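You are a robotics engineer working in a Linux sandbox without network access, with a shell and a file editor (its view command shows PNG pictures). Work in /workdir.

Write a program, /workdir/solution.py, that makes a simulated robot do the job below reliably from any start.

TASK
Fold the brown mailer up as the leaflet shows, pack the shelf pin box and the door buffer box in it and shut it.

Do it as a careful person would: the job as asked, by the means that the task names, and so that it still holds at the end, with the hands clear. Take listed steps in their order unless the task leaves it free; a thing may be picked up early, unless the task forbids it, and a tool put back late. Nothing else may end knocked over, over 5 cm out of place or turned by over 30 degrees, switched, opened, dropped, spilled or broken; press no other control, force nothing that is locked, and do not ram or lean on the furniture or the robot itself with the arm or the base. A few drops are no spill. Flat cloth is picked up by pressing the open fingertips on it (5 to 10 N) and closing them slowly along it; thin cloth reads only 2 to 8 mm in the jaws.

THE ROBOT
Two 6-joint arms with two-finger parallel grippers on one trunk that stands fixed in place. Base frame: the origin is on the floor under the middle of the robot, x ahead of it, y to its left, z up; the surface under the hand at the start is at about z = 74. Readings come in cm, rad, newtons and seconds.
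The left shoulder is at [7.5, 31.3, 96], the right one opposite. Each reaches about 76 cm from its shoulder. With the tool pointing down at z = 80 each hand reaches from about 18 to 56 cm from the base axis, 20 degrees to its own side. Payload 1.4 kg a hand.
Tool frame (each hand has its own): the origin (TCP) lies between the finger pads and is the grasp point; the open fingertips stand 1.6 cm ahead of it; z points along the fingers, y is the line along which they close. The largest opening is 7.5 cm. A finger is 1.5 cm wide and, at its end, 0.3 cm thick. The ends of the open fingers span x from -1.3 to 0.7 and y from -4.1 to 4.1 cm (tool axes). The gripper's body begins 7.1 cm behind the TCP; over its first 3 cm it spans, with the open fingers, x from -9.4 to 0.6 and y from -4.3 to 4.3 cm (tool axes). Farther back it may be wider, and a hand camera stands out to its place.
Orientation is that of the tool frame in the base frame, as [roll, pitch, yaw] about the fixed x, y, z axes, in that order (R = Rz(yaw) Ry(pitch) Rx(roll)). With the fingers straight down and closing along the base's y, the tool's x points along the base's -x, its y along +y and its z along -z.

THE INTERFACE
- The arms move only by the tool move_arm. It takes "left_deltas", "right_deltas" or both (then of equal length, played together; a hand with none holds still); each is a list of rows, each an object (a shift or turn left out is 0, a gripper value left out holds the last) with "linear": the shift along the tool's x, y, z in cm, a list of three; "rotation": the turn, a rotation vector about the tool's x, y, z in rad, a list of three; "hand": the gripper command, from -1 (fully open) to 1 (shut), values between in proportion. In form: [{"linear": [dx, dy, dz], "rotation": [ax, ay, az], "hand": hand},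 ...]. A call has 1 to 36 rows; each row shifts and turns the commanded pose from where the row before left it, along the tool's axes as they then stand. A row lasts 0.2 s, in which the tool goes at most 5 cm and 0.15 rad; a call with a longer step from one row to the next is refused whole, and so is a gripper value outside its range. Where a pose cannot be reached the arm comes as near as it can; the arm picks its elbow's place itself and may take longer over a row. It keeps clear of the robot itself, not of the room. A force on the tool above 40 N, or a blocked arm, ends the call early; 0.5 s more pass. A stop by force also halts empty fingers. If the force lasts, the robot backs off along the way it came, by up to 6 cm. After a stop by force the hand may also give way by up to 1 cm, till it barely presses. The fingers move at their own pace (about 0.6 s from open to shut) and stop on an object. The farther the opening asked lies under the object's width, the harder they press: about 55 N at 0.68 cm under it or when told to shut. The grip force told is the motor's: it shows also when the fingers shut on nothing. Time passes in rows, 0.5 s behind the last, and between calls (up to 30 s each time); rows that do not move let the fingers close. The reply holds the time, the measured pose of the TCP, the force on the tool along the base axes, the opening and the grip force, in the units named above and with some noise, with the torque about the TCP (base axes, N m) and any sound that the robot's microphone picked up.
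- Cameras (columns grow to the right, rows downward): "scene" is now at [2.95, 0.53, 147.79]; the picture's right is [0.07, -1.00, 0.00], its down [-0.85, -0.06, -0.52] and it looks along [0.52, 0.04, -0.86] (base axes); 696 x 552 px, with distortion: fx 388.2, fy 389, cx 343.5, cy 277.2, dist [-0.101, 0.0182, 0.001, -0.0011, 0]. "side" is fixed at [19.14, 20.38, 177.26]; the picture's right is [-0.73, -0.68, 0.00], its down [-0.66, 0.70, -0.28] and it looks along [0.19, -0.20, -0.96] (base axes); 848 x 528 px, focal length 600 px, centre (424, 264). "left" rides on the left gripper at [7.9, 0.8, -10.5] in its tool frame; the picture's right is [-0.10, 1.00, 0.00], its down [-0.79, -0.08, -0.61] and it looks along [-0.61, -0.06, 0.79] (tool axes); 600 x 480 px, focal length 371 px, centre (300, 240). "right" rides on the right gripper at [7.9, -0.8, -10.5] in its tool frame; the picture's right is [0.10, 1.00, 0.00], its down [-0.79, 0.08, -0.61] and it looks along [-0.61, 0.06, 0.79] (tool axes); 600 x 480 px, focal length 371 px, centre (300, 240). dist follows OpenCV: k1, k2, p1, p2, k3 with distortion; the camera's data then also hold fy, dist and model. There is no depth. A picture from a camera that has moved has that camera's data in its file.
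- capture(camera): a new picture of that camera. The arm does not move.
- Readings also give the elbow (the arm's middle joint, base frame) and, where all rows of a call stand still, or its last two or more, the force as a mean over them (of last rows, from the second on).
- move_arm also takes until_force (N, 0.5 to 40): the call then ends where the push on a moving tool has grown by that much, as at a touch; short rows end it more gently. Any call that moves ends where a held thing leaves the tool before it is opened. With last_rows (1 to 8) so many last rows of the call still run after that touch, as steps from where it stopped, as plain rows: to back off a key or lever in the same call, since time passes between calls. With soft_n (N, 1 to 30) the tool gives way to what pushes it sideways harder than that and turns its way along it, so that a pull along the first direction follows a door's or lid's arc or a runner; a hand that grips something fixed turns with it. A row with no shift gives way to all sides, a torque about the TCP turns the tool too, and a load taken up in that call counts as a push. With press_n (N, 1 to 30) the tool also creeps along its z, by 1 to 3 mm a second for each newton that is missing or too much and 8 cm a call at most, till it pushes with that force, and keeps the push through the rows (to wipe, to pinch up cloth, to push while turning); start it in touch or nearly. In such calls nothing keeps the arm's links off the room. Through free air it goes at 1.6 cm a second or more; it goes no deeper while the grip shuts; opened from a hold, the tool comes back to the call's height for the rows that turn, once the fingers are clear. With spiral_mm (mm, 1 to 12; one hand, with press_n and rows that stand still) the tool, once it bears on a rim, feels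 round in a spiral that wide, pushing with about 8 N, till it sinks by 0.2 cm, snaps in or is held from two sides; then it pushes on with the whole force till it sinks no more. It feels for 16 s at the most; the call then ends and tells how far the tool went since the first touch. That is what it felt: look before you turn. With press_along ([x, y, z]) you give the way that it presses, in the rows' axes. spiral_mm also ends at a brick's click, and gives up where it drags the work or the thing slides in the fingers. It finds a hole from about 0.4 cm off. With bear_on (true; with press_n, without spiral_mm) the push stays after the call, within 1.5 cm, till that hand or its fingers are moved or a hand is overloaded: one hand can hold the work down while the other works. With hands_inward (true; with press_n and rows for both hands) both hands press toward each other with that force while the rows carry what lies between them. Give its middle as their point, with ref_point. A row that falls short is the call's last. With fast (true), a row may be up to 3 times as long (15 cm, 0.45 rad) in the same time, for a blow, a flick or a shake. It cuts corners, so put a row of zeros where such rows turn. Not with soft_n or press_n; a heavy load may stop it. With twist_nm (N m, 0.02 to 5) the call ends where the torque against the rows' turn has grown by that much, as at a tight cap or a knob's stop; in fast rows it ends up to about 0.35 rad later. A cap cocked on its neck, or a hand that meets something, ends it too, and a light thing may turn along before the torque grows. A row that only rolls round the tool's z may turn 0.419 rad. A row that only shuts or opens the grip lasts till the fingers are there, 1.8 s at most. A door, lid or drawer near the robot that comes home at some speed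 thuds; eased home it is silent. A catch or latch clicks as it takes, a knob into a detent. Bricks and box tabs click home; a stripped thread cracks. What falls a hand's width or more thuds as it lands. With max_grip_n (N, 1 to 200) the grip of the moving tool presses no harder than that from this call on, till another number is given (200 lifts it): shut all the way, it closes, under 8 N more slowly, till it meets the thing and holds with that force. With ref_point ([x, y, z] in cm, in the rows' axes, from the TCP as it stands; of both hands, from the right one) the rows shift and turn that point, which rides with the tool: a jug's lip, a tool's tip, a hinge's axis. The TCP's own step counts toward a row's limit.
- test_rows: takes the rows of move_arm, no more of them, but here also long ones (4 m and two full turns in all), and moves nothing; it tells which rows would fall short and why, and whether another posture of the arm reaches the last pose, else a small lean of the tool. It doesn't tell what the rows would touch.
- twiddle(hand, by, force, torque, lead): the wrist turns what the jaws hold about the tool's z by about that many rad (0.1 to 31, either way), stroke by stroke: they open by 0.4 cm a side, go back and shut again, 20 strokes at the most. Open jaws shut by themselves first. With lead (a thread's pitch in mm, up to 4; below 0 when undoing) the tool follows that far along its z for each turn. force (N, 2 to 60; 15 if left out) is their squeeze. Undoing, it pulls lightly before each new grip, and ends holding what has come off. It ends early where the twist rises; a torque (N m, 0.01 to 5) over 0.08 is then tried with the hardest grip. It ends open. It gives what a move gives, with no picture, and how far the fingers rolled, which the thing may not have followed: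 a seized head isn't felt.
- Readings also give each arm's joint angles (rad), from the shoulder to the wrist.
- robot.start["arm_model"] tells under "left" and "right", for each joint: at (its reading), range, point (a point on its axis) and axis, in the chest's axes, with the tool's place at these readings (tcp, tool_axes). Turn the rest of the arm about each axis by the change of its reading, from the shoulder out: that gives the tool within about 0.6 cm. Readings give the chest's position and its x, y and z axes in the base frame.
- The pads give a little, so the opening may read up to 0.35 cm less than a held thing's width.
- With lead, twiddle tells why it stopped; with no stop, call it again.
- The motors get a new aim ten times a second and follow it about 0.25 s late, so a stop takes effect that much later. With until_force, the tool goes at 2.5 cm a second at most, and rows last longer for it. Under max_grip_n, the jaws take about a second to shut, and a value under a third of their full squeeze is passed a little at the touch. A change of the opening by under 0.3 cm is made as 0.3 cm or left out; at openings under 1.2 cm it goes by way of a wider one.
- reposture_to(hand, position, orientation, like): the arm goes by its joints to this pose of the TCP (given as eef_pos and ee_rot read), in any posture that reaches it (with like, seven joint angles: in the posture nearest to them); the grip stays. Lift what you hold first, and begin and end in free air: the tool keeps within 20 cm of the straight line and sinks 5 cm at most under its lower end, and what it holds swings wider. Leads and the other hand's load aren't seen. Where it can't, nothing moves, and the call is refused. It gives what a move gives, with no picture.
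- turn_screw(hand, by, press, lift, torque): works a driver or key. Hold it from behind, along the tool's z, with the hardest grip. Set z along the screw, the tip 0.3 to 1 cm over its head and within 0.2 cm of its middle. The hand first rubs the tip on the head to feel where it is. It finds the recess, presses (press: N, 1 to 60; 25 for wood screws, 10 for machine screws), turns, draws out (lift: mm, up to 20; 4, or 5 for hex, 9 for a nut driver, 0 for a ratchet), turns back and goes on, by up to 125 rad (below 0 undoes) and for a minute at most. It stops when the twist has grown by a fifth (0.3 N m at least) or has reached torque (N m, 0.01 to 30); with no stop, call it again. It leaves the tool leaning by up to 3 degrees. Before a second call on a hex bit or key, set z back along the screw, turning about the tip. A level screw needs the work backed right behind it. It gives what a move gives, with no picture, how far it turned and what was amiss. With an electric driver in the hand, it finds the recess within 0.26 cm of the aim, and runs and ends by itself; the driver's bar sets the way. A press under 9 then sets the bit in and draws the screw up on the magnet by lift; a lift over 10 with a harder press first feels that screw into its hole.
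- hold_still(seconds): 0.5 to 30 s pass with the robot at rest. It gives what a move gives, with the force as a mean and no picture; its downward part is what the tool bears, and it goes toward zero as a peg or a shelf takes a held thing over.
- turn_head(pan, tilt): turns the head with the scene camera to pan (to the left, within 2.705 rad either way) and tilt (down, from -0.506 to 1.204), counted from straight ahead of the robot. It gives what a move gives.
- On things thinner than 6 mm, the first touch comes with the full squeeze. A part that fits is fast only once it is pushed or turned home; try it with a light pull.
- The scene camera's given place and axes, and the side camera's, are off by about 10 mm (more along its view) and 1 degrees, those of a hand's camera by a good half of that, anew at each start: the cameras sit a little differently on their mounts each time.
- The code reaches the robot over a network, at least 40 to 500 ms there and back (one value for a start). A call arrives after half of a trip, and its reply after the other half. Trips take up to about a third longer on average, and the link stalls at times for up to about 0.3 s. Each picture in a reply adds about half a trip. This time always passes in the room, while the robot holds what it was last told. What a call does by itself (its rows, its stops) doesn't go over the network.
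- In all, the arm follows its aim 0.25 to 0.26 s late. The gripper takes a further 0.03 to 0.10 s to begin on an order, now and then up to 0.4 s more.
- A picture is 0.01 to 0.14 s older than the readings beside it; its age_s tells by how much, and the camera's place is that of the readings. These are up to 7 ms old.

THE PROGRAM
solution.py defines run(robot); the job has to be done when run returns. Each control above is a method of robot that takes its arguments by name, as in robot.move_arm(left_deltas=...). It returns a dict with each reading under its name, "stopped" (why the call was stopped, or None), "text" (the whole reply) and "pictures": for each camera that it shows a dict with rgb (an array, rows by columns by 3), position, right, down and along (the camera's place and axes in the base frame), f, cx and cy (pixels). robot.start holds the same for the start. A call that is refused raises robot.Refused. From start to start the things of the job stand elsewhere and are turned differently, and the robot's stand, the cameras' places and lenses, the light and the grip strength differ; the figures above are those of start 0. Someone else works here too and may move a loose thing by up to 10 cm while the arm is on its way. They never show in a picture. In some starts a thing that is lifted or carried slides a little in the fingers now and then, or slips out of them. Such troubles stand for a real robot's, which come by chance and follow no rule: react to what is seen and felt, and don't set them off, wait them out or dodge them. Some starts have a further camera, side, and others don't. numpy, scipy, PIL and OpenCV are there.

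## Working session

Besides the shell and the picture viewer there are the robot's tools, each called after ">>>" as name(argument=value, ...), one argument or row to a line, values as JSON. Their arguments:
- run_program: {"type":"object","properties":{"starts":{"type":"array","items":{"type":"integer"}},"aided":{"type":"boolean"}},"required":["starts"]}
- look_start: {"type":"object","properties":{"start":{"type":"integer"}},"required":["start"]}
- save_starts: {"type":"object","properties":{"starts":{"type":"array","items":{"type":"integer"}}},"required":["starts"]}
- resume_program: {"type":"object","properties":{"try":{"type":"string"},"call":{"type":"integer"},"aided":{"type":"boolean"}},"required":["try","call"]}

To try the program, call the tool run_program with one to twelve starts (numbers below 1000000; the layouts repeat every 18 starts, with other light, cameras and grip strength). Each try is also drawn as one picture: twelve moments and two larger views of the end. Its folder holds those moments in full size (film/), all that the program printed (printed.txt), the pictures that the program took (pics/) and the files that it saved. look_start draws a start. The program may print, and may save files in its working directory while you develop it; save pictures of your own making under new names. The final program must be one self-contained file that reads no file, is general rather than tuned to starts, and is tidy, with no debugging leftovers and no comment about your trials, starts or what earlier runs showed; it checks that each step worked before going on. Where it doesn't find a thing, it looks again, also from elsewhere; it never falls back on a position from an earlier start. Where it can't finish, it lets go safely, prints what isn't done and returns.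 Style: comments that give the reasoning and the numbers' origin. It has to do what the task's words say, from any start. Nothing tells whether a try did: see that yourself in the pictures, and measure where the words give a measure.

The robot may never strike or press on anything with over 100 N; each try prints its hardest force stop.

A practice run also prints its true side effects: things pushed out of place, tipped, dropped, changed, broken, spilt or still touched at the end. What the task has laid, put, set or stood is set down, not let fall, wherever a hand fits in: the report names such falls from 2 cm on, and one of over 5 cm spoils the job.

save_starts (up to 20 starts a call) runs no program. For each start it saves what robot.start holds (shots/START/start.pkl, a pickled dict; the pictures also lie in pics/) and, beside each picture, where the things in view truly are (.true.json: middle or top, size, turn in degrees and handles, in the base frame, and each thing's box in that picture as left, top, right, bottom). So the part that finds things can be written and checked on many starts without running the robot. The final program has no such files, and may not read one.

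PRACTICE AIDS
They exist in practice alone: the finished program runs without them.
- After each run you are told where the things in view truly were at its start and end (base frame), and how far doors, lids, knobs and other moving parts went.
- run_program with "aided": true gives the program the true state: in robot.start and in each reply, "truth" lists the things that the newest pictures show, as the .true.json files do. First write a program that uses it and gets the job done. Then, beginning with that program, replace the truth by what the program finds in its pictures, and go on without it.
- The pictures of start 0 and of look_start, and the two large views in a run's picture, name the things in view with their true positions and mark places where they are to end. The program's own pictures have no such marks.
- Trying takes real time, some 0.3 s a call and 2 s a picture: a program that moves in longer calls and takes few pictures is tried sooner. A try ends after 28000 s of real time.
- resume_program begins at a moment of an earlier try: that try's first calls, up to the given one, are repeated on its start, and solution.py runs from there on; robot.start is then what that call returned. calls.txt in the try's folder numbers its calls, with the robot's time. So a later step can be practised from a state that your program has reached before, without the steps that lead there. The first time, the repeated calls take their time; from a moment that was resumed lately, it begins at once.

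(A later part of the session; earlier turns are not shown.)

>>> resume_program(
  try="057_start0",
  call=324,
  aided=true,
)

```text
start 0: the program ran to its end; ended at 963 s after 20 calls; force stops 0; side effects: spares flap is still touched; picture: runs/058_start0/film.png
truly, at the start (base frame, cm): brown mailer middle [31.7, 6.2, 74.1], turned -125.0 degrees; shelf pin box middle [38.4, 38.9, 74.9], turned 140.0 degrees; brown mailer inside top [32.0, 5.9, 74.3], turned -125.0 degrees; door buffer box middle [43.2, -28.3, 74.9], turned 30.0 degrees; brown mailer right back ear middle [31.9, -10.4, 74.1], turned to 0.0 degrees (shut 90.0, open 0.0); brown mailer right outer wall middle [23.7, -5.3, 74.1], turned to 0.0 degrees (shut 90.0, open 0.0); brown mailer right wall top middle [21.7, -8.2, 74.1], turned to 0.0 degrees (shut 90.0, open 0.0); brown mailer right lid wing middle [40.9, -14.9, 74.1], turned to 0.0 degrees (shut 90.0, open 0.0); brown mailer back wall middle [39.7, 0.6, 74.1], turned to -0.0 degrees (shut 90.0, open 0.0); brown mailer right inner wall middle [19.7, -11.0, 74.1], turned to 0.0 degrees (shut 90.0, open 0.0); brown mailer lid middle [47.6, -4.9, 74.1], turned to -0.0 degrees (shut 90.0, open 0.0); brown mailer right front ear middle [16.0, 0.6, 74.1], turned to -0.0 degrees (shut 90.0, open 0.0); brown mailer front wall middle [23.7, 11.8, 74.1], turned to 0.0 degrees (shut 90.0, open 0.0); brown mailer tuck flap middle [55.3, -10.3, 74.1], turned to -0.0 degrees (shut 90.0, open 0.0); brown mailer left back ear middle [47.3, 11.7, 74.1], turned to 0.0 degrees (shut 90.0, open 0.0); brown mailer left lid wing middle [54.7, 4.9, 74.1], turned to 0.0 degrees (shut 90.0, open 0.0)
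truly, at the end (base frame, cm): brown mailer middle [41.7, -1.1, 74.1], turned -94.0 degrees; shelf pin box middle [42.0, 3.3, 75.2], turned 86.0 degrees; brown mailer inside top [42.1, -1.1, 74.3], turned -94.0 degrees; brown mailer tuck flap middle [34.4, -0.6, 85.6], turned to 53.9 degrees (shut 90.0, open 0.0); brown mailer lid middle [42.6, -1.2, 83.6], turned to 59.7 degrees (shut 90.0, open 0.0); brown mailer front wall middle [35.1, -0.7, 77.3], turned to 90.1 degrees (shut 90.0, open 0.0); brown mailer right lid wing middle [40.7, -10.4, 81.7], turned to 99.6 degrees (shut 90.0, open 0.0); brown mailer left lid wing middle [41.9, 8.2, 81.7], turned to 99.7 degrees (shut 90.0, open 0.0); brown mailer right wall top middle [41.0, -11.6, 80.5], turned to 89.6 degrees (shut 90.0, open 0.0); brown mailer back wall middle [48.3, -1.6, 77.3], turned to 91.1 degrees (shut 90.0, open 0.0); brown mailer right front ear middle [37.4, -11.3, 77.2], turned to 89.6 degrees (shut 90.0, open 0.0); brown mailer left wall top middle [42.4, 9.4, 80.5], turned to 89.9 degrees (shut 90.0, open 0.0); brown mailer right inner wall middle [41.0, -11.2, 77.4], turned to 89.8 degrees (shut 90.0, open 0.0); brown mailer right outer wall middle [41.0, -11.9, 77.3], turned to 89.6 degrees (shut 90.0, open 0.0); brown mailer left back ear middle [46.0, 9.1, 77.1], turned to 89.6 degrees (shut 90.0, open 0.0); brown mailer left front ear middle [38.8, 9.6, 77.2], turned to 89.6 degrees (shut 90.0, open 0.0)
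truly, parts that move: brown mailer right back ear turns from 90 (shut) to 0 (open) degrees: 0 at the start, 0 to 90.4 on the way, 89.6 at the end; brown mailer right outer wall turns from 90 (shut) to 0 (open) degrees: 0 at the start, 0 to 90.4 on the way, 89.6 at the end; brown mailer right wall top turns from 90 (shut) to 0 (open) degrees: 0 at the start, -0.1 to 99.1 on the way, 89.6 at the end; brown mailer right lid wing turns from 90 (shut) to 0 (open) degrees: 0 at the start, 0 to 172 on the way, 99.6 at the end; brown mailer back wall turns from 90 (shut) to 0 (open) degrees: -0 at the start, -0 to 91.1 on the way, 91.1 at the end; brown mailer right inner wall turns from 90 (shut) to 0 (open) degrees: 0 at the start, 0 to 110.8 on the way, 89.8 at the end; brown mailer lid turns from 90 (shut) to 0 (open) degrees: -0 at the start, -41.8 to 81.7 on the way, 59.7 at the end; brown mailer right front ear turns from 90 (shut) to 0 (open) degrees: -0 at the start, -0 to 91 on the way, 89.6 at the end
```

```bash
cd /workdir; cat runs/058_start0/log.txt | cut -c1-170; ls runs/058_start0/film
```

```text
0 30 0 0.5 left hand would fall short: row 2, 3, 4 (row 2: the arm would meet the other arm; short by 0.9 cm and 0.0 rad; no clear posture re
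0 40 0 -2.5 left hand would fall short: row 3, 4 (row 3: the arm would meet the other arm; short by 0.4 cm and 0.0 rad; another posture of the
0 50 0 -4 every row is in reach
-1.5 40 0 -4 left hand would fall short: row 4 (row 4: the arm would meet the other arm; short by 1.0 cm and 0.0 rad; another posture of the ar
0 40 -10 -4 every row is in reach
0 45 -15 -4 every row is in reach
00_511s.png
01_540s.png
02_570s.png
03_601s.png
04_635s.png
05_670s.png
06_745s.png
07_787s.png
08_830s.png
09_874s.png
10_939s.png
11_963s.png
```

```bash
cd /workdir && ls && wc -l src/*.py && cat src/c6_lid.py src/d_run.py
```

```text
__pycache__
chk.py
dev.py
dry.py
ed.py
exp
kin.py
l.sh
last.sh
lg.sh
lib0.py
mk.sh
mont.py
old
pics
rect.py
runs
shots
solution.py
src
start0
t1.py
t10.py
t11.py
t12.py
t13.py
t14.py
t15.py
t16.py
t17.py
t2.py
t3.py
t4.py
t5.py
t6.py
t7.py
t8.py
t9.py
tab.py
v
  110 src/a_geom.py
  141 src/b1_vision.py
   67 src/b2_arm.py
  211 src/b3_rig.py
  116 src/b4_find.py
   63 src/b5_things.py
  151 src/c1_job.py
  149 src/c2_place.py
  212 src/c3_walls.py
  160 src/c4_sides.py
   55 src/c5_pack.py
  124 src/c6_lid.py
   35 src/d_run.py
 1594 total


# ---------------------------------------------------------------- the lid

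def hold_by_front(job, hand):
    s = SIGN[hand]
    grip = job.pose((s * 5.5, -HALF_Y, 4.0), leaning(hand, 38), s * ALONG_X, 4)
    job.rig.travel(**{hand: grip.back(7).shifted(12 * UP)})
    job.pinch(hand, grip, FULL_GRIP)
    job.rig.move(hand, grip.but(gap=0, push=-12 * UP))


def crease_wing(job, hand):
    """Twists a wing up, then squeezes it flat on the lid, so that it stays at about a right angle."""
    rig, s, wing = job.rig, SIGN[hand], f"{hand} wing"

    def fingers(lid):
        slant = np.interp(lid, [-45, -10, 20], [12, 27, 38])
        return -s * cos(slant), -sin(slant), 0

    def at(lid, angle, gap=0):
        return job.pose((s * 13.3, 21.3, CARD / 2), fingers(lid), -ALONG_Y, gap, panel=wing, lid=lid, **{wing: angle})

    def astride(x, front, rear):
        return job.pose((s * (WING_X + x), 21.0, (front + rear) / 2), fingers(0), -ALONG_Y, front - rear, panel="lid", lid=0)

    lid, angle = job.shape["lid"], job.shape.get(wing, 0)
    job.pinch(hand, at(lid, angle, 5.5).but(rot=at(lid, max(angle, 30)).rot), 25, 5)
    # A lid that still leans back has to be bent past upright, to stand upright afterward.
    farthest = 24 if lid < -15 else 10
    rig.move(hand, *[at(*a) for a in (((lid + farthest) / 2, 30), (farthest, 35), (10, 60), (0, 90), (-8, 112), (0, 85), (0, 60))], step=1)
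    job.let_go(hand, 3.5)
    job.shape.update({"lid": 0, wing: 55})
    rig.move(hand, astride(8, 2.4, -3.6))
    rig.move(hand, astride(4, 2.4, -3.6), astride(-0.7, 2.6, -3.0), step=0.7)
    rig.move(hand, astride(-1.5, 2.6, -0.2), astride(-3, 2.2, -0.2), step=0.5)
    job.shut_on_card(hand, astride(-3, 0.4, 0.4), 30)
    rig.wait(1)
    rig.move(hand, astride(-3, 2.4, -0.6), astride(0, 3, -1), astride(7, 3, -1), max_grip_n=FULL_GRIP)
    job.shape[wing] = 92


def crease_tuck(job):
    """Bends the tuck only as far as it must go to get in, as its spring is what keeps the lid shut."""
    rig = job.rig

    def at(lid, tuck, gap=0):
        return job.pose((4, 29.3, CARD / 2), (-sin(25), -cos(25), 0), ALONG_X, gap, panel="tuck", lid=lid, tuck=tuck)

    job.pinch("right", at(job.shape["lid"], 0, 6).but(rot=at(15, 0).rot), 30, 5)
    rig.move("right", *[at(*a) for a in ((12, 0), (5, 30), (-25, 75), (-50, 115), (-20, 85), (8, 56))], step=1)
    job.let_go("left")
    # The lid is left leaning a little forward, ready to be pressed down.
    rig.move("right", at(25, 45), at(5, 56), step=1)
    job.let_go("right", 3.5, 5)
    job.shape.update(lid=5, tuck=56)


def crease_flaps(job):
    job.look(lid=8)
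    hold_by_front(job, "right")
    crease_wing(job, "left")
    job.rig.travel(left=PARKED["left"])
    hold_by_front(job, "left")
    job.let_go("right")
    crease_wing(job, "right")
    crease_tuck(job)


def lower_lid(job):
    """Bears down on the corner between lid and tuck. Pushed from behind, the light box would slide."""
    rig, half = job.rig, 1.7

    def at(lid):
        rot, shift = job.frame("lid", lid=lid, back=90)
        corner = rot @ vec(0, TUCK_Y, 0) + shift
        # One finger rests on the tuck at first, the other on the lid later on.
        forward = np.interp(lid, [0, 50], [18, 0])
        slope = min(64 + lid - 90 - forward, 90 - lid + forward)
        return job.pose(corner - half * np.tan(np.radians(slope)) * UP, leaning("right", 20, forward), ALONG_X, 2 * half)

    first = job.shape["lid"]
    rig.travel(right=at(first).shifted(4 * UP))
    rig.move("right", at(first), step=0.6)
    rig.move("right", *[at(lid) for lid in (10, 20, 30, 40, 50, 60, 70, 78, 85) if lid > first], step=0.5)
    rig.wait(20)
    rig.move("right", *[at(lid) for lid in (78, 70, 60, 50)], at(50).shifted(4 * UP), step=0.7)
    job.shape["lid"] = 50


def tuck_in(job):
    """One hand backs the box. Of the other, one finger bears on the lid and one bends the tuck inside the front wall."""
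    rig = job.rig

    def at(lid, tuck, depth, push=0):
        rot, shift = job.frame("lid", lid=lid)
        rear = rot @ vec(0, TUCK_Y - 3, 0) + shift
        rot, shift = job.frame("tuck", lid=lid, tuck=tuck)
        front = rot @ vec(0, TUCK_Y + depth, 0) + shift
        _, span, rise = rear - front
        forward = max(np.degrees(np.arctan2(rise, span)), 0)
        middle = (front + rear) / 2 + UP * max(-rise, 0) / 2
        return job.pose(middle, leaning("right", 28, forward), ALONG_X, np.hypot(span, rise), vec(0, push, -push / 3))

    stop = job.pose((0, HALF_Y + 0.5, 4.5), leaning("left", 30), -ALONG_X)
    rig.travel(right=at(40, 57, 3.5).shifted(3 * UP))
    rig.move("right", at(40, 57, 3.5), at(59, 62, 3.7), step=0.6)
    rig.travel(left=job.shifted(stop, -3, 1.2, 10))
    rig.move("left", job.shifted(stop, 0, 1.2, 0), stop, step=1.2)
    way = [at(*a) for a in ((59, 80, 3.8, 2.5), (59, 97, 3.8, 4.5), (59, 112, 3.8, 6.5), (66, 110, 3.4, 5.5), (74, 105, 2.6, 3.5))]
    rig.move_together({"right": way, "left": [stop.but(push=-pose.push * [1, 1, 0]) for pose in way]}, step=0.4)
    rig.move_together({"right": [at(75, 70, 2.6), at(76, 20, 2.6)], "left": [stop, job.shifted(stop, 0, 1, 0)]}, step=0.7)
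    rig.move("right", at(90, 0, 2.6), at(90, 0, 2.6).but(push=-10 * UP), step=0.4)
    job.lift_off(*HANDS)
    job.shape.update(lid=90, tuck=90)


def shut_lid(job):
    if job.shape["lid"] < 40:
        job.look(lid=8)
        lower_lid(job)
    job.look()
    tuck_in(job)
    job.look()


# ---------------------------------------------------------------- the job

STEPS = [
    ("find the blank", survey),
    ("move the two small boxes out of the way", make_room),
    ("fold up the back wall", fold_back_wall),
    ("fold up the front wall", fold_front_wall),
    ("fold in the ears", fold_ears),
    ("fold the sides over and click them home", fold_sides),
    *[(f"pack the {name}", lambda job, name=name: pack(job, name)) for name in ITEMS],
    ("fold in the lid's wings and tuck", crease_flaps),
    ("shut the lid", shut_lid),
]


def work(job, steps, tries=4):
    """Does the steps in order, each again if it ran into trouble. Returns those that are left undone."""
    for number, (what, step) in enumerate(steps):
        for _ in range(tries):
            try:
                step(job)
                break
            except (Trouble, job.rig.robot.Refused) as trouble:
                print(f"Trouble while trying to {what}: {trouble}")
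                job.retreat()
        else:
            return [what for what, _ in steps[number:]]
    return []


def run(robot):
    undone = work(Job(Rig(robot)), STEPS)
    print("Not done: " + "; ".join(undone) if undone else "The mailer is folded, packed and shut.")
```

```bash
cd /workdir && cat src/b3_rig.py src/c1_job.py
```

```text
class Trouble(Exception):
    """A step could not be done."""


class Stopped(Trouble):
    """The robot ended a move early."""


class Pose:
    """Where a hand's tip is to be, its axes, its opening, and its push (N) and twist (N cm) there."""

    def __init__(self, tip, rot, gap=0.0, push=(0, 0, 0), twist=(0, 0, 0)):
        self.tip, self.rot, self.gap, self.push, self.twist = vec(*tip), rot, gap, vec(*push), vec(*twist)

    def but(self, **changes):
        return Pose(**{**vars(self), **changes})

    def shifted(self, by):
        return self.but(tip=self.tip + by)

    def back(self, way):
        return self.shifted(-way * self.rot[:, 2])

    def eased(self):
        return self.but(push=(0, 0, 0), twist=(0, 0, 0))

    def toward(self, other, t):
        rot = self.rot @ exp_rot(t * log_rot(self.rot.T @ other.rot))
        return Pose(rot=rot, **{name: value + t * (vars(other)[name] - value)
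                                for name, value in vars(self).items() if name != "rot"})

    def rows_to(self, other, step):
        """Rows needed to get there; a turn counts as the way of a point 25 cm out."""
        way = max(np.linalg.norm(other.tip - self.tip), 25 * np.linalg.norm(log_rot(self.rot.T @ other.rot)))
        return max(1, int(np.ceil(max(way / step, np.linalg.norm(other.push - self.push) / 4,
                                      abs(other.gap - self.gap) / (2.5 * step)))))


class Rig:
    """The robot, moved in true poses."""

    def __init__(self, robot):
        self.robot, self.reading, self.clicks = robot, robot.start, 0
        chest = vec(*robot.start["chest position"])
        self.arms = {h: Arm(robot.start["arm_model"][h], chest) for h in HANDS}
        self.mounts = {name: np.zeros(6) for name in HANDS + ("scene",)}
        self.aim, self.goal, self.guess = {}, {}, {}
        for hand in HANDS:
            self.restart(hand, self.opening(hand))

    def angles(self, hand):
        return vec(*self.reading[hand + "_joint angles"])[JOINTS]

    def opening(self, hand):
        return self.reading[hand + "_finger_gap"]

    def force(self, hand):
        """The force on the tool."""
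        return vec(*self.reading[hand + "_wrist_force"])

    def pose(self, hand):
        """Where the hand truly is."""
        arm, angles = self.arms[hand], self.angles(hand)
        # The load is told better by how far the joints lag than by the force reading.
        aimed, _ = arm.inverse(self.aim[hand][0] + self.aim[hand][1] @ TIP, self.aim[hand][1], angles)
        bent = FLEX / SOFTNESS * (angles - aimed)
        return Pose(*arm.forward(angles + arm.error(angles) + bent)[:2], self.opening(hand))

    def lag(self, hand):
        """How far the tip stands off its goal. A push that meets nothing carries it well beyond."""
        return np.linalg.norm(self.pose(hand).tip - self.goal[hand].tip)

    def restart(self, hand, gap):
        """After a stop the robot counts its rows from where the hand stands."""
        rot = Rotation.from_euler("xyz", self.reading[hand + "_ee_rot"]).as_matrix()
        self.aim[hand] = vec(*self.reading[hand + "_eef_pos"]), rot
        self.goal[hand] = Pose(*self.aim[hand], gap)
        self.retell(hand)

    def retell(self, hand):
        """Takes the goal from where the hand stands."""
        self.guess[hand] = self.angles(hand) + self.arms[hand].error(self.angles(hand))
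        self.goal[hand] = Pose(*self.arms[hand].forward(self.guess[hand])[:2], self.goal[hand].gap)

    def rows(self, hand, poses):
        """The rows for these poses, each with the aim and the angles that it leaves."""
        arm, angles, (place, rot), out = self.arms[hand], self.guess[hand], self.aim[hand], []
        for pose in poses:
            angles, miss = arm.inverse(pose.tip, pose.rot, angles)
            if miss > 1.0:
                raise Trouble(f"the {hand} hand can't reach {np.round(pose.tip, 1)}")
            # A soft joint pushes by being aimed beyond where it can go.
            lead = (SOFTNESS + FLEX) * (arm.forward(angles)[2].T @ np.r_[pose.push, pose.twist])
            tip, new_rot, _ = arm.forward(np.clip(angles - arm.error(angles) + lead, *arm.limits))
            new_place = tip - new_rot @ TIP
            shift, spin = new_place - place, log_rot(rot.T @ new_rot)
            count = int(max(np.linalg.norm(shift) / 4.9, np.linalg.norm(spin) / 0.148)) + 1
            for _ in range(count):
                row = {"linear": (rot.T @ shift / count).tolist(), "rotation": (spin / count).tolist(),
                       "hand": float(np.clip(1 - 2 * pose.gap / OPEN, -1, 1))}
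                place, rot = place + shift / count, rot @ exp_rot(spin / count)
                out.append((row, (place, rot), angles, pose))
        return out

    def note(self, reply):
        """Counts the clicks that were heard."""
        self.clicks += sum(line.count("click") for line in reply["text"].splitlines() if line.startswith("heard"))
        return reply

    def play(self, tracks, **options):
        """Plays a pose a row."""
        rows = {hand: self.rows(hand, poses) for hand, poses in tracks.items()}
        length = max(map(len, rows.values()))
        for hand, steps in rows.items():
            steps += [({"hand": steps[-1][0]["hand"]},) + steps[-1][1:]] * (length - len(steps))
        for first in range(0, length, 36):
            part = {hand: steps[first:first + 36] for hand, steps in rows.items()}
            self.reading = self.note(self.robot.move_arm(
                **{hand + "_deltas": [step[0] for step in steps] for hand, steps in part.items()}, **options))
            why = self.reading["stopped"]
            for hand, steps in part.items():
                _, self.aim[hand], self.guess[hand], goal = steps[-1]
                self.goal[hand] = goal
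                if why or hand + " hand out of reach" in self.reading["text"]:
                    self.restart(hand, goal.gap)
                    if not why and self.goal[hand].rows_to(goal.eased(), 1.5) > 1:
                        why = f"the {hand} hand fell short"
            if why:
                raise Stopped(why)

    def move(self, hand, *poses, **options):
        self.move_together({hand: poses}, **options)

    def move_together(self, ways, step=2.5, **options):
        """Each hand goes through its poses in straight lines, in time with the other, step cm a row."""
        tracks, last = {hand: [] for hand in ways}, dict(self.goal)
        for poses in zip(*ways.values()):
            count = max(last[hand].rows_to(pose, step) for hand, pose in zip(ways, poses))
            for hand, pose in zip(ways, poses):
                tracks[hand] += [last[hand].toward(pose, (k + 1) / count) for k in range(count)]
                last[hand] = pose
        self.play(tracks, **options)

    def joint_track(self, hand, pose):
        """Poses on the way that turns each joint evenly, which no joint's end can cut off."""
        arm, begin, first = self.arms[hand], self.guess[hand], self.goal[hand]
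        end, miss = arm.inverse(pose.tip, pose.rot, arm.facing(pose.tip, pose.rot))
        if miss > 1.0:
            raise Trouble(f"the {hand} hand can't reach {np.round(pose.tip, 1)}")
        count = int(max(np.linalg.norm(pose.tip - first.tip) / 3.5, np.linalg.norm(end - begin) / 0.13)) + 1
        return [Pose(*arm.forward(begin + (end - begin) * k / count)[:2], pose.gap) for k in range(1, count + 1)]

    def travel(self, **poses):
        """Free moves of one hand or both."""
        self.play({hand: self.joint_track(hand, pose) for hand, pose in poses.items()})

    def wait(self, seconds):
        self.reading = self.note(self.robot.hold_still(seconds=seconds))

    def shut(self, hand, pose, force):
        """Under a limit on the grip the jaws are slow, so this waits till they stand still. Returns the opening."""
        self.move(hand, *[pose] * 6, max_grip_n=force)
        before = OPEN + 1
        while before - self.opening(hand) > 0.08 and self.opening(hand) > 0.3:
            before = self.opening(hand)
            self.wait(0.5)
        return self.opening(hand)

    def turn_head(self, pan):
        """A tilt of 1 rad has the whole table in view."""
        self.reading = self.note(self.robot.turn_head(pan=pan, tilt=1.0))

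    def look(self, camera):
        """A picture, with its camera where it truly is."""
        view = View(self.note(self.robot.capture(camera=camera))["pictures"][camera])
        if camera in HANDS:
            view.angles = self.angles(camera)
            tip, rot, _ = self.arms[camera].forward(view.angles)
            view.mount = rot.T @ (view.position - tip), rot.T @ view.axes
            view.given = self.hand_camera(camera, view, self.arms[camera].zero, np.zeros(6))
            grey = cv2.GaussianBlur(view.rgb.mean(2), (0, 0), 2)
            fingers = grey < 0.42 * np.percentile(grey, 85)
            view.hidden = cv2.dilate(fingers.astype(np.uint8), np.ones((5, 5)))
        else:
            view.given = view.position, view.axes
        view.position, view.axes = nudged(view.given, self.mounts[camera])
        self.hide_robot(view, camera)
        return view

    def hand_camera(self, hand, view, zero, mount):
        arm = self.arms[hand]
        tip, rot, _ = arm.forward(view.angles + arm.error(view.angles, zero))
        return nudged((tip + rot @ view.mount[0], rot @ view.mount[1]), mount)

    def hide_robot(self, view, camera):
        """Marks what the trunk's deck and the arms cover in the head's picture."""
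        if camera != "scene":
            return
        deck = np.array([(x, y, 89.3) for x in (0, 16.8) for y in (-42, 42)])
        fill_hull(view.hidden, view.project(deck))
        ball = np.array([unit(v) for v in np.mgrid[-1:2, -1:2, -1:2].reshape(3, -1).T if v.any()])
        for hand in HANDS:
            pose, elbow = self.pose(hand), vec(*self.reading[hand + "_elbow"])
            palm, wrist = (pose.tip + pose.rot @ vec(-4.5, 0, -back) for back in (11, 27))
            shoulder = self.arms[hand].points[0] * [1, 1, 0] + vec(0, 0, 96)
            links = [(shoulder, 6, elbow, 6.5), (elbow, 8, wrist, 7.5), (wrist, 6.5, palm, 7.5),
                     (palm, 7.5, pose.tip, 1 + pose.gap / 2), (palm, 4, pose.tip + pose.rot @ vec(8.5, 0, -12.5), 2.5)]
            for a, size_a, b, size_b in links:
                fill_hull(view.hidden, view.project(np.vstack([a + size_a * ball, b + size_b * ball])))


# ---------------------------------------------------------------- the job's state, and moves that many steps use

ALONG_X, ALONG_Y = vec(1, 0, 0), vec(0, 1, 0)
OTHER = {"left": "right", "right": "left"}
PARKED = {hand: Pose((22, -46 * SIGN[hand], 99), DOWN, OPEN) for hand in HANDS}     # out of the head's view
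FINGER = 0.3        # thickness at the end
FULL_GRIP = 200     # lifts the limit on the grip


def leaning(hand, outward, forward=0):
    """The fingers' direction when the hand leans to its own side, and points forward from below it."""
    return vec(-SIGN[hand] * sin(outward), cos(outward) * sin(forward), -cos(outward) * cos(forward))


class Job:
    """The robot and the mailer as last seen. Points and directions are in the mailer frame."""

    def __init__(self, rig):
        self.rig = rig
        self.shape = {}
        self.far_limit = None       # the x that the flat blank must keep short of
        self.hand_for = {}          # item -> hand

    def pose(self, tip, fingers, camera, gap=0.0, push=(0, 0, 0), twist=(0, 0, 0), panel="base", **creases):
        """A hand's pose, given on a panel; creases are angles that differ from those seen."""
        rot, shift = placements({**self.shape, **creases})[panel]
        return Pose(rot @ tip + shift, rot @ axes(vec(*fingers), vec(*camera)), gap, rot @ push, rot @ twist)

    def frame(self, panel, **creases):
        """(R, t) that takes a point of the flat blank to the mailer frame."""
        rot, shift = placements({**self.shape, **creases, "x": 0, "y": 0, "yaw": 0})[panel]
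        return rot, shift - TABLE * UP

    def shifted(self, pose, *by):
        return pose.shifted(turn(UP, self.shape["yaw"]) @ by)

    def local(self, point):
        rot, shift = placements(self.shape)["base"]
        return rot.T @ (point - shift)

    def tip(self, hand):
        return self.local(self.rig.pose(hand).tip)

    def park(self):
        away = {hand: pose for hand, pose in PARKED.items() if self.rig.goal[hand].rows_to(pose, 1) > 1}
        if away:
            self.rig.travel(**away)

    def look(self, guesses=({},), **loose):
        """Parks, and finds the mailer again. Returns the picture.

        guesses are the ways that it may stand folded, and loose tells how unsure a crease is."""
        self.park()
        for within, spin, pan in ((4, 12, 0), (16, 48, 0), (25, 180, 0.25), (25, 180, -0.25)):
            if pan:
                self.rig.turn_head(pan)
            view = self.rig.look("scene")
            if pan:
                self.rig.turn_head(0)
            yaws = self.shape["yaw"] + np.arange(-spin, spin + 1, 4)
            fits = [refine_mailer([view], search_mailer(view, {**self.shape, **guess}, yaws, within), loose) for guess in guesses]
            shape, share = max(fits, key=lambda fit: fit[1])
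            if share > 0.55:
                self.shape = shape
                return view
        raise Trouble("the mailer's outline is not as expected")

    def inspect(self, hand, pose, crease, guesses):
        """Measures a crease that the head can't see by the mailer's outline in a hand's picture."""
        self.rig.travel(**{OTHER[hand]: PARKED[OTHER[hand]]})
        self.rig.travel(**{hand: pose})
        view = self.rig.look(hand)
        fits = [refine_mailer([view], {**self.shape, crease: guess}, {crease: 12}, (40, 24, 12, 6, 4)) for guess in guesses]
        self.shape[crease] = max(fits, key=lambda fit: fit[1])[0][crease]

    def press(self, poses, force):
        """Sets fingertips down from above. Returns how much higher than thought each met something."""
        self.rig.travel(**{hand: pose.shifted(9 * UP) for hand, pose in poses.items()})
        self.rig.move_together({hand: [pose.shifted(1.2 * UP)] for hand, pose in poses.items()})
        self.rig.move_together({hand: [pose, pose.but(push=-force * UP)] for hand, pose in poses.items()}, step=0.4)
        return {hand: self.rig.pose(hand).tip[2] - pose.tip[2] for hand, pose in poses.items()}

    def lift_off(self, *hands):
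        eased = {hand: self.rig.goal[hand].eased() for hand in hands}
        self.rig.move_together({hand: [pose, pose.shifted(UP), pose.shifted(9 * UP)] for hand, pose in eased.items()})

    def shut_on_card(self, hand, pose, force):
        self.rig.shut(hand, pose.but(gap=0), force)
        self.still_holds(hand)

    def still_holds(self, hand):
        """The jaws read about 0.22 cm on card, and 0 on nothing."""
        if self.rig.opening(hand) < 0.1:
            raise Trouble(f"there is no card between the {hand} hand's fingers")

    def pinch(self, hand, pose, force, back=7):
        """Comes in along the open fingers and takes a panel by its faces."""
        self.rig.travel(**{hand: pose.back(back)})
        self.rig.move(hand, pose, step=1.5)
        self.shut_on_card(hand, pose, force)

    def let_go(self, hand, gap=3, back=8):
        """Opens the jaws a little and draws them off along the fingers."""
        free = self.rig.goal[hand].eased()
        self.rig.move(hand, free, *[free.but(gap=gap)] * 4, free.but(gap=gap).back(back), max_grip_n=FULL_GRIP)

    def retreat(self):
        """After trouble: both hands give up what they hold or press on, and draw back."""
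        for hand in HANDS:
            if self.rig.goal[hand].rows_to(PARKED[hand], 1) > 1:
                self.rig.goal[hand] = pose = self.rig.pose(hand)
                for move in (lambda: self.let_go(hand, min(pose.gap + 2.5, OPEN), 6),
                             lambda: self.rig.move(hand, self.rig.goal[hand].shifted(5 * UP)),
                             lambda: self.rig.travel(**{hand: PARKED[hand]})):
                    with suppress(Trouble):
                        move()


def survey(job):
    """Finds the blank and the leaflet, and calibrates arms and cameras on the blank."""
    rig = job.rig
    job.park()
    for pan in (0, 0.25, -0.25):
        rig.turn_head(pan)
        scene = rig.look("scene")
        shape = search_mailer(scene, {"x": 42, "y": 0, "yaw": 0}, np.arange(-180, 180, 5), 45)
        shape, share = refine_mailer([scene], shape)
        if share > 0.5:
            break
    else:
        raise Trouble("the flat blank is not in sight")
    rig.turn_head(0)
    rot, shift = placements(shape)["base"]
    views = {hand: [] for hand in HANDS}
    for hand in HANDS:
        for pose in viewing_poses(rig, hand, shift + 4 * rot[:, 1]):
            rig.travel(**{hand: pose})
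            views[hand].append(rig.look(hand))
        job.park()
    scene = rig.look("scene")
    again, share = refine_mailer([scene], shape)
    if share < 0.5 or np.abs(mailer_edges(again) - mailer_edges(shape)).max() > 1:
        raise Trouble("the blank moved while it was being looked at")
    job.shape, shares = calibrate(rig, scene, views, again)
    if np.median(shares) < 0.4:
        raise Trouble("the cameras don't agree on the blank")
    # Without sight of the leaflet, only the room that the blank takes up now is known to be free.
    leaflet, reach = find_leaflet(job.look()), mailer_edges(job.shape)[..., 0].max()
    job.far_limit = reach if leaflet is None else max(leaflet - 1.5, reach)
```

```bash
cd /workdir && cat src/c2_place.py src/c3_walls.py
```

```text
# ---------------------------------------------------------------- sliding things over the table

TABLE_FRICTION = 0.55
MIDDLE = vec(0, 7, 0)       # of the flat blank


def slide(job, tips, rots, force):
    """Fingertips that bear on something take it along their ways, and lift off."""
    rig, ways = job.rig, {}
    for hand, way in tips.items():
        onward = [TABLE_FRICTION * d / (np.linalg.norm(d) + 1e-6) for d in np.gradient(way, axis=0)]
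        ways[hand] = [Pose(tip, rot, push=force * (d - UP)) for tip, rot, d in zip(way, rots[hand], onward)]
    rig.move_together(ways, step=0.8)
    # The soft arms trail behind, so they are sent on by what is missing.
    missing = {hand: (way[-1] - rig.pose(hand).tip) * [1, 1, 0] for hand, way in tips.items()}
    rig.move_together({hand: [rig.goal[hand].shifted(by), rig.goal[hand].but(push=-force * UP)]
                       for hand, by in missing.items()}, step=0.4)
    job.lift_off(*tips)


def places_toward(job, target):
    """The mailer's way to target in small steps. It turns about its middle and keeps short of the leaflet."""
    begin, end = (vec(s["x"], s["y"], 0) + turn(UP, s["yaw"]) @ MIDDLE for s in (job.shape, target))
    spin = wrap(target["yaw"] - job.shape["yaw"])
    for t in np.linspace(0, 1, int(max(np.linalg.norm(end - begin) / 1.5, abs(spin) / 4)) + 3):
        yaw = job.shape["yaw"] + t * spin
        x, y, _ = begin + t * (end - begin) - turn(UP, yaw) @ MIDDLE
        place = {"x": x, "y": y, "yaw": yaw}
        if "back" not in job.shape and t > 0:
            place["x"] -= max(0, mailer_edges(place)[..., 0].max() - job.far_limit)
        yield place


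def drag_mailer(job, target):
    """Two fingertips take the mailer toward target, as far as their reach allows.

    A stiff panel rubs with its corners, so the tips have to stand far apart to turn it."""
    spots = [(14, -4.5), (14, 4.5), (21, -4), (21, 4)]
    if "back" not in job.shape:
        spots += [(8, -10), (14, -9), (8, -4), (8, 4), (14, 9), (7, 16), (12.5, 20), (7, 23), (6, 29)]
    spots = np.array([(s * x, y, CARD) for x, y in spots for s in (-1, 1)])
    places = list(places_toward(job, target))
    tips = np.array([spots @ turn(UP, p["yaw"]).T + vec(p["x"], p["y"], TABLE) for p in places])
    # Nearer than x = 28 a hand's camera would meet the deck. Leaning apart, the hands need 13 cm between their tips.
    left, right = ((tips[..., 0] > 28) & (np.linalg.norm((tips - job.rig.arms[h].points[0])[..., :2], axis=2) < 46) for h in HANDS)
    usable = np.cumprod(left[:, :, None] & right[:, None, :] & (tips[:, :, None, 1] - tips[:, None, :, 1] > 12.5), 0).sum(0)
    apart = np.linalg.norm(spots[:, None] - spots, axis=2)
    pair = np.unravel_index(np.argmax((usable - 1) * np.minimum(apart, 30) ** 2 + apart), usable.shape)
    count = usable[pair]
    if count < 2:
        raise Trouble("the mailer lies where the hands can't both bear on it")
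    ways = {hand: tips[:count, spot] for hand, spot in zip(HANDS, pair)}
    rots = {hand: turn(ALONG_X, 14 * SIGN[hand]) @ DOWN for hand in HANDS}
    higher = job.press({hand: Pose(way[0], rots[hand]) for hand, way in ways.items()}, 11)
    slide(job, {hand: way + higher[hand] * UP for hand, way in ways.items()}, {hand: [rots[hand]] * count for hand in HANDS}, 11)
    job.shape.update(places[count - 1])


def put_mailer(job, x, slack=1.0, **loose):
    """Brings the mailer square in front of the robot, its base's middle at x, and looks that it is there."""
    for _ in range(10):
        job.look(**loose)
        if max(abs(job.shape["x"] - x) / 1.3, abs(job.shape["y"]) / 2.5, abs(wrap(job.shape["yaw"] + 90)) / 4) < slack:
            return
        drag_mailer(job, {"x": x, "y": 0, "yaw": -90})
    raise Trouble("the mailer doesn't follow the fingertips")


def sight_item(job, name):
    """Looks for an item with the head, and failing that with each hand from above its side of the table."""
    rig = job.rig
    job.park()
    seen = find_item(rig.look("scene"), name)
    for hand, x, side in product(HANDS, (30, 45), (38, 15)):
        if seen:
            break
        rig.travel(**{hand: Pose((x, -SIGN[hand] * side, 100), axes(vec(0.3 * (x > 40), 0, -1), vec(0, -SIGN[hand], 0)), OPEN)})
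        seen = find_item(rig.look(hand), name)
        job.park()
    if not seen:
        raise Trouble(f"the {name} is not in sight")
    return seen


def hover(job, hand, name, seen, pose_for, floor=TABLE):
    """Follows the item with the hand's camera till it lies where the hand is aimed. Returns the pose on it."""
    for _ in range(3):
        job.rig.travel(**{hand: pose_for(seen).back(10)})
        before, seen = seen, find_item(job.rig.look(hand), name, floor)
        if not seen:
            break
        if seen.whole and np.linalg.norm(seen.top - before.top) < 2.5:
            return pose_for(seen)
    raise Trouble(f"the {name} is not where it was")


def drag_item(job, hand, name, seen, stations):
    """One fingertip on its top takes an item through the stations (x, y)."""
    rig, foot = job.rig, job.rig.arms[hand].points[0]

    def stance(tip):
        """Leaning by 28 degrees the hand is soft enough to keep a light push. Far out it
        has to lean away from the shoulder; near the deck its camera has to turn aside."""
        out = (tip - foot) * [1, 1, 0]
        lean = max(2 * (np.linalg.norm(out) - 43), 0)
        near = np.interp(tip[0], [26, 32], [1, 0])
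        sideways = SIGN[hand] * np.interp(np.linalg.norm(out), [20, 28, 45, 57], [0, 28, 28, 0])
        fingers = sin(lean) * unit(out) + sin(sideways) * np.cross(UP, unit(out)) - cos(lean) * UP - 0.2 * near * ALONG_X
        return axes(fingers, turn(UP, 90 * near * SIGN[hand]) @ -ALONG_X)

    def on_top(sighting):
        length = turn(UP, wrap(sighting.yaw, 180))[:, 0]
        tip = sighting.top + length * np.clip(24 - sighting.top[0], 0, 2)
        return Pose(tip, stance(tip))

    pose = hover(job, hand, name, seen, on_top)
    rig.move(hand, pose.shifted(1.2 * UP))
    rig.move(hand, pose, pose.but(push=-10 * UP), step=0.4)
    height = rig.pose(hand).tip[2]
    if height < pose.tip[2] - 0.8:
        raise Trouble(f"the fingertip missed the {name}")
    corners = [vec(*point, height) for point in [pose.tip[:2]] + stations]
    way = np.vstack([np.linspace(a, b, int(np.linalg.norm(b - a) / 1.5) + 2)[1:] for a, b in zip(corners, corners[1:])])
    way = np.vstack([corners[0], way])
    slide(job, {hand: way}, {hand: [stance(tip) for tip in way]}, 9)


def put_aside(job, name, least):
    """Sees to it that an item lies at least that far to its side, where an upright hand can take it."""
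    hand = job.hand_for[name]
    side = -SIGN[hand]
    for _ in range(4):
        seen = sight_item(job, name)
        x, y, _ = seen.top
        if side * y > least and x > 28 and np.linalg.norm((seen.top - job.rig.arms[hand].points[0])[:2]) < 44:
            return seen
        # Outward first, which leads away from the mailer.
        drag_item(job, hand, name, seen, [(max(x, 26), side * max(side * y, min(side * y + 6, 42))), (37, side * 41)])
    raise Trouble(f"the {name} doesn't follow the fingertip")


def make_room(job):
    """The hands work low over the table as far as 33 cm to either side."""
    from_left = sorted(ITEMS, key=lambda name: -sight_item(job, name).top[1])
    job.hand_for = dict(zip(from_left, HANDS))
    for name in ITEMS:
        put_aside(job, name, 36.5)


# ---------------------------------------------------------------- back wall and front wall
# A crease is elastic for some 13 degrees and then yields under a steady moment. Let go, it
# keeps a good half of its greatest bend, and some more if it was held there for a while.
# So each fold is taken far past its place.

# Moment under which a crease gives way, N cm; about 2 for each cm of its length.
YIELD = {"wall": 42, "side": 26, "ear": 11}
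FOLDED = {"back": 8, "lid": 8}      # how unsure these creases are while the lid leans back


def flat_x(job):
    """Where the blank lies for the back wall: the wing within reach, the base clear of the deck."""
    return np.clip(job.far_limit - TUCK_Y - TUCK, 27, 29.7)


def box_x(job):
    """Where the rest is done: the front wall's edge clear of the deck, the leaning lid clear of the leaflet."""
    return np.clip(job.far_limit - 20, 40, 41)


def by_one_finger(job, hand, point, lean, gap, push, which, forward=0):
    """A pose from the end of its inner finger (which = 1) or outer finger (-1), with the jaws across the mailer."""
    outward = vec(SIGN[hand] * cos(lean), 0, -sin(lean))
    return job.pose(point + which * outward * (gap + FINGER) / 2, leaning(hand, lean, forward), -ALONG_Y, gap, push)


def curl_wing(job, y, squeeze):
    """Gives the right wing a first bend. One fingertip stands beside its crease, and the hand rolls
    about it while the other pad has the wing's edge by friction alone. Tells whether that held."""
    rig, inset, shut = job.rig, (OPEN - WING) / 2, WING - 0.7
    pivot = vec(WING_X - inset - FINGER, y, CARD)

    def rolled(lean, width, gap, down, up):
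        normal = vec(-sin(lean), 0, cos(lean))
        lever = vec(cos(lean), 0, sin(lean)) * (width / 2 + FINGER)
        return job.pose(pivot + lever, sin(19) * ALONG_Y - cos(19) * normal, -ALONG_Y, gap,
                        normal * up - UP * down, np.cross(lever, normal * up + UP * down))

    level = -np.degrees(CARD / OPEN)
    pivot[2] += job.press({"right": rolled(level, OPEN, OPEN, 0, 0)}, 10)["right"]
    rig.move("right", rolled(level, OPEN, OPEN, 25, -4))
    # The outer finger slides up to the edge only while it bears lightly on the table, so it is relieved by degrees.
    rig.move("right", *[rolled(lean, OPEN - inset, shut, 25, up) for lean, up in np.linspace((level, -4), (1, 5), 22)],
             max_grip_n=squeeze)
    width = rig.opening("right")
    rig.move("right", rolled(10, width, shut, 25, 5), step=0.7)
    held = rig.opening("right") > shut + 0.3
    if held:
        with suppress(Stopped):
            rig.move("right", rolled(28, width, shut, 25, 5), step=0.9)
    free = rig.goal["right"].eased().but(gap=OPEN)
    rig.move("right", free.shifted(0.5 * UP), free.shifted(4 * UP), max_grip_n=FULL_GRIP)
    return held


def scoop_wing(job):
    """The lower finger slides over the table, under the bent wing, and raises it into the jaws."""
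    rig = job.rig

    def at(x, z, push=(0, 0, 0), gap=5):
        return by_one_finger(job, "right", vec(WING_X + x, 20.5, z), 55, gap, push, -1)

    rig.move("right", at(WING + 2, 3), step=1.5)
    rig.move("right", at(WING + 1.6, 0.2), at(WING + 1.6, 0.2, (0, 0, -3)), step=0.5)
    rig.move("right", at(WING + 0.6, 0.2, (-2, 0, -3)), at(WING - 1.2, 0.2, (-3, 0, -2)), at(2.7, 1.7, (-1, 0, 3)), step=0.35)
    job.shut_on_card("right", at(2.7, 1.7, gap=0), 20)


def on_wing(job, back, lid, wing, slant, moments=(0, 0), gap=0):
    """The right hand on the right wing, putting these moments on the back wall's and the lid's crease."""
    pose = job.pose((12.9, 20.5, CARD / 2), (-cos(slant), -sin(slant), 0), -ALONG_Y, gap,
                    panel="right wing", back=back, lid=lid, **{"right wing": wing})
    levers = job.local(pose.tip)[1:] - [(HALF_Y, 0), (HALF_Y + WALL * cos(back), WALL * sin(back))]
    # Least effort, with 10 N cm of twist counted as 1 N.
    along, up, twist = np.linalg.lstsq(np.c_[-levers[:, 1], levers[:, 0], [10, 10]], vec(*moments), rcond=None)[0]
    rot = turn(UP, job.shape["yaw"])
    return pose.but(push=rot @ vec(0, along, up), twist=rot @ vec(10 * twist, 0, 0))


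def take_wing(job):
    """Gets the right wing between the pads, whether it lies flat or stands in the air."""
    if "back" in job.shape:
        angles = job.shape["back"], job.shape["lid"], job.shape["right wing"]
        job.pinch("right", on_wing(job, *angles, 0, gap=6), 20, 5)
        return
    if not any(curl_wing(job, y, squeeze) for y, squeeze in ((20, 13), (21, 16), (19.5, 11))):
        raise Trouble("the wing's edge slips off the pad")
    scoop_wing(job)


def back_wall_stands(job):
    job.look([{"back": back, "lid": lid} for back, lid in ((72, -40), (45, -20), (40, 0), (20, 0), (0, 0))], **FOLDED)
    return job.shape["back"] > 52 and job.shape["lid"] < -25


def fold_back_wall(job):
    """The wall is too low to take hold of, so the lid is its handle, and gets bent backward for that."""
    rig = job.rig
    if "back" in job.shape:
        if back_wall_stands(job):
            return
        put_mailer(job, flat_x(job), **FOLDED)
    else:
        put_mailer(job, flat_x(job))
    job.press({"left": job.pose((-5, -2.2, CARD), leaning("left", 11), -ALONG_X)}, 22)
    held = rig.pose("left").tip
    take_wing(job)
    if job.shape.get("lid", 0) > -20:
        job.shape.update({"back": 30, "lid": 0, "right wing": 15})
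        rig.move("right", *[on_wing(job, *a) for a in (
            (15, 5, 40, 5, (40, 20)), (45, 6, 40, 15, (42, 20)), (82, 6, 30, 22, (42, 20)), (50, 3, 35, 25, (5, 0)))], step=1)
        job.still_holds("right")
        # Lid and wall now stand in one line, and only a twist of the hand can break that backward.
        rig.move("right", *[on_wing(job, *a) for a in (
            (48, -10, 35, 25, (0, -35)), (52, -28, 35, 25, (5, -40)), (75, -38, 25, 28, (30, -40)))], step=1, max_grip_n=FULL_GRIP)
    job.shape.update(back=65, lid=-40)
    rig.move("right", on_wing(job, 100, -48, 15, 33, (42, -40)), on_wing(job, 135, -70, 10, 42, (45, -40)),
             on_wing(job, 144, -77, 10, 44, (55, -40)), step=1, max_grip_n=FULL_GRIP)
    rig.wait(20)
    rig.move("right", on_wing(job, 120, -62, 18, 35, (20, -20)), on_wing(job, 88, -42, 35, 24), step=1)
    job.still_holds("right")
    # Both hands take the mailer away from the deck. The holder's tip tells where it has got to.
    onward = vec(box_x(job) - job.shape["x"], 0, 0)
    eased = rig.goal["left"].but(push=(0, 0, -9))
    rig.move("left", eased)
    rig.move_together({"right": [rig.goal["right"], *[rig.goal["right"].shifted(onward)] * 2],
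                       "left": [eased.but(push=(5, 0, -9)), eased.shifted(onward).but(push=(5, 0, -9)), eased.shifted(onward)]}, step=0.8)
    job.shape = changed(job.shape, ("x", "y"), rig.pose("left").tip - held)
    job.shape.update({"left back ear": -10, "right back ear": -10})
    job.lift_off("left")
    crease_front_wall(job)
    if not back_wall_stands(job):
        raise Trouble("the back wall sprang back")


def crease_front_wall(job):
    """With the front wall held down and the base raised by the wing, that crease gets a first bend."""
    rig = job.rig
    job.press({"left": job.pose((-6, -8.8, CARD), leaning("left", 20), -ALONG_X)}, 24)
    held, (rot, shift) = rig.goal["right"].eased(), placements(job.shape)["base"]
    axis, pivot = rot[:, 0], shift - HALF_Y * rot[:, 1]

    def raised(angle, moment):
        lever = turn(axis, angle) @ (held.tip - pivot)
        onward = np.cross(axis, lever)
        return held.but(tip=pivot + lever, rot=turn(axis, angle) @ held.rot, push=moment * onward / (onward @ onward))

    rig.move("right", *[raised(angle, YIELD["wall"]) for angle in (2, 10, 20, 30, 42)], step=1, max_grip_n=FULL_GRIP)
    rig.wait(5)
    rig.move("right", raised(25, 20), raised(10, 0), raised(0, 0), step=1.5)
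    free = held.but(gap=4)
    rig.move("right", free, free, free, job.shifted(free, 4, -2.5, 2))
    job.lift_off("left")
    job.shape.update({"front": 12, "right wing": 18})


def on_front_wall(job, angle, moment=YIELD["wall"], clear=0):
    """The right hand's closed fingers behind the front wall, 1.5 cm from its edge."""
    along, normal, crease = vec(0, -cos(angle), sin(angle)), vec(0, sin(angle), cos(angle)), vec(4, -HALF_Y, CARD / 2)
    if angle <= 90:
        edge = crease + WALL * along
        tip = edge - vec(0, 0.65 + clear, min(np.interp(angle, [20, 70], [2.2, 1.6]), edge[2] - 0.2))
        # While the wall lies low only friction lifts it, which takes a push toward the crease.
        push = moment / WALL * (normal - along * np.interp(angle, [20, 60], [1.05, 0]))
    else:
        tip = crease + (WALL - 1.5) * along - normal * CARD / 2 - 0.5 * sin(angle) * ALONG_Y
        push = moment / (WALL - 1.5) * normal
    fingers = leaning("right", np.interp(angle, [20, 90], [10, 36]), np.interp(angle, [20, 60], [5, 0]))
    return job.pose(tip, fingers, ALONG_X, push=push)


def sweep_front_wall(job, farthest):
    rig = job.rig
    job.press({"left": job.pose((-3.5, 2.2, CARD), leaning("left", 37), -ALONG_X)}, 26)
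    holding, angle = rig.goal["left"], job.shape["front"]

    def sweep(poses, step):
        """The holder pushes against the sweeping hand, so that the table needn't."""
        rig.move_together({"right": poses, "left": [holding.but(push=holding.push - pose.push * [1, 1, 0]) for pose in poses]}, step=step)

    start = on_front_wall(job, angle, 0, 1.5)
    rig.travel(right=start.shifted(9 * UP))
    rig.move("right", start, on_front_wall(job, angle, 0, 0.3), step=1.5)
    if angle < 25:
        # The fingers roll up toward the edge as it rises, so they back off once and go in deeper.
        sweep([on_front_wall(job, a) for a in np.linspace(angle, 70, 8)], 0.5)
        sweep([on_front_wall(job, *a) for a in ((55, 20), (35, 0), (20, 0, 1.2), (20, 0, 0.3))], 1)
        angle = 20
    sweep([on_front_wall(job, a) for a in np.linspace(angle, farthest - 7, 12)] + [on_front_wall(job, farthest, 60)], 0.5)
    if rig.lag("right") < 2:
        rig.wait(30)
        sweep([on_front_wall(job, *a) for a in ((130, 30), (110, 20), (90, 10), (65, 0))], 2.5)
    job.lift_off("right")
    job.lift_off("left")


def fold_front_wall(job):
    """The wall has to end upright within ten degrees, else the sides jam on its ears."""
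    for farthest in (142, 146, 152, 158):
        put_mailer(job, box_x(job), 1.3, **FOLDED)
        if job.shape.get("front", 0) < 6:
            take_wing(job)
            crease_front_wall(job)
            job.look(**FOLDED)
        sweep_front_wall(job, farthest)
        job.shape.update({"left front ear": -10, "right front ear": -10})
        job.inspect("right", job.pose((11, 0, 15), -UP, ALONG_X, OPEN), "front", (5, 25, 45, 70, 90))
        if job.shape["front"] > 80:
            return
    raise Trouble("the front wall springs back")
```

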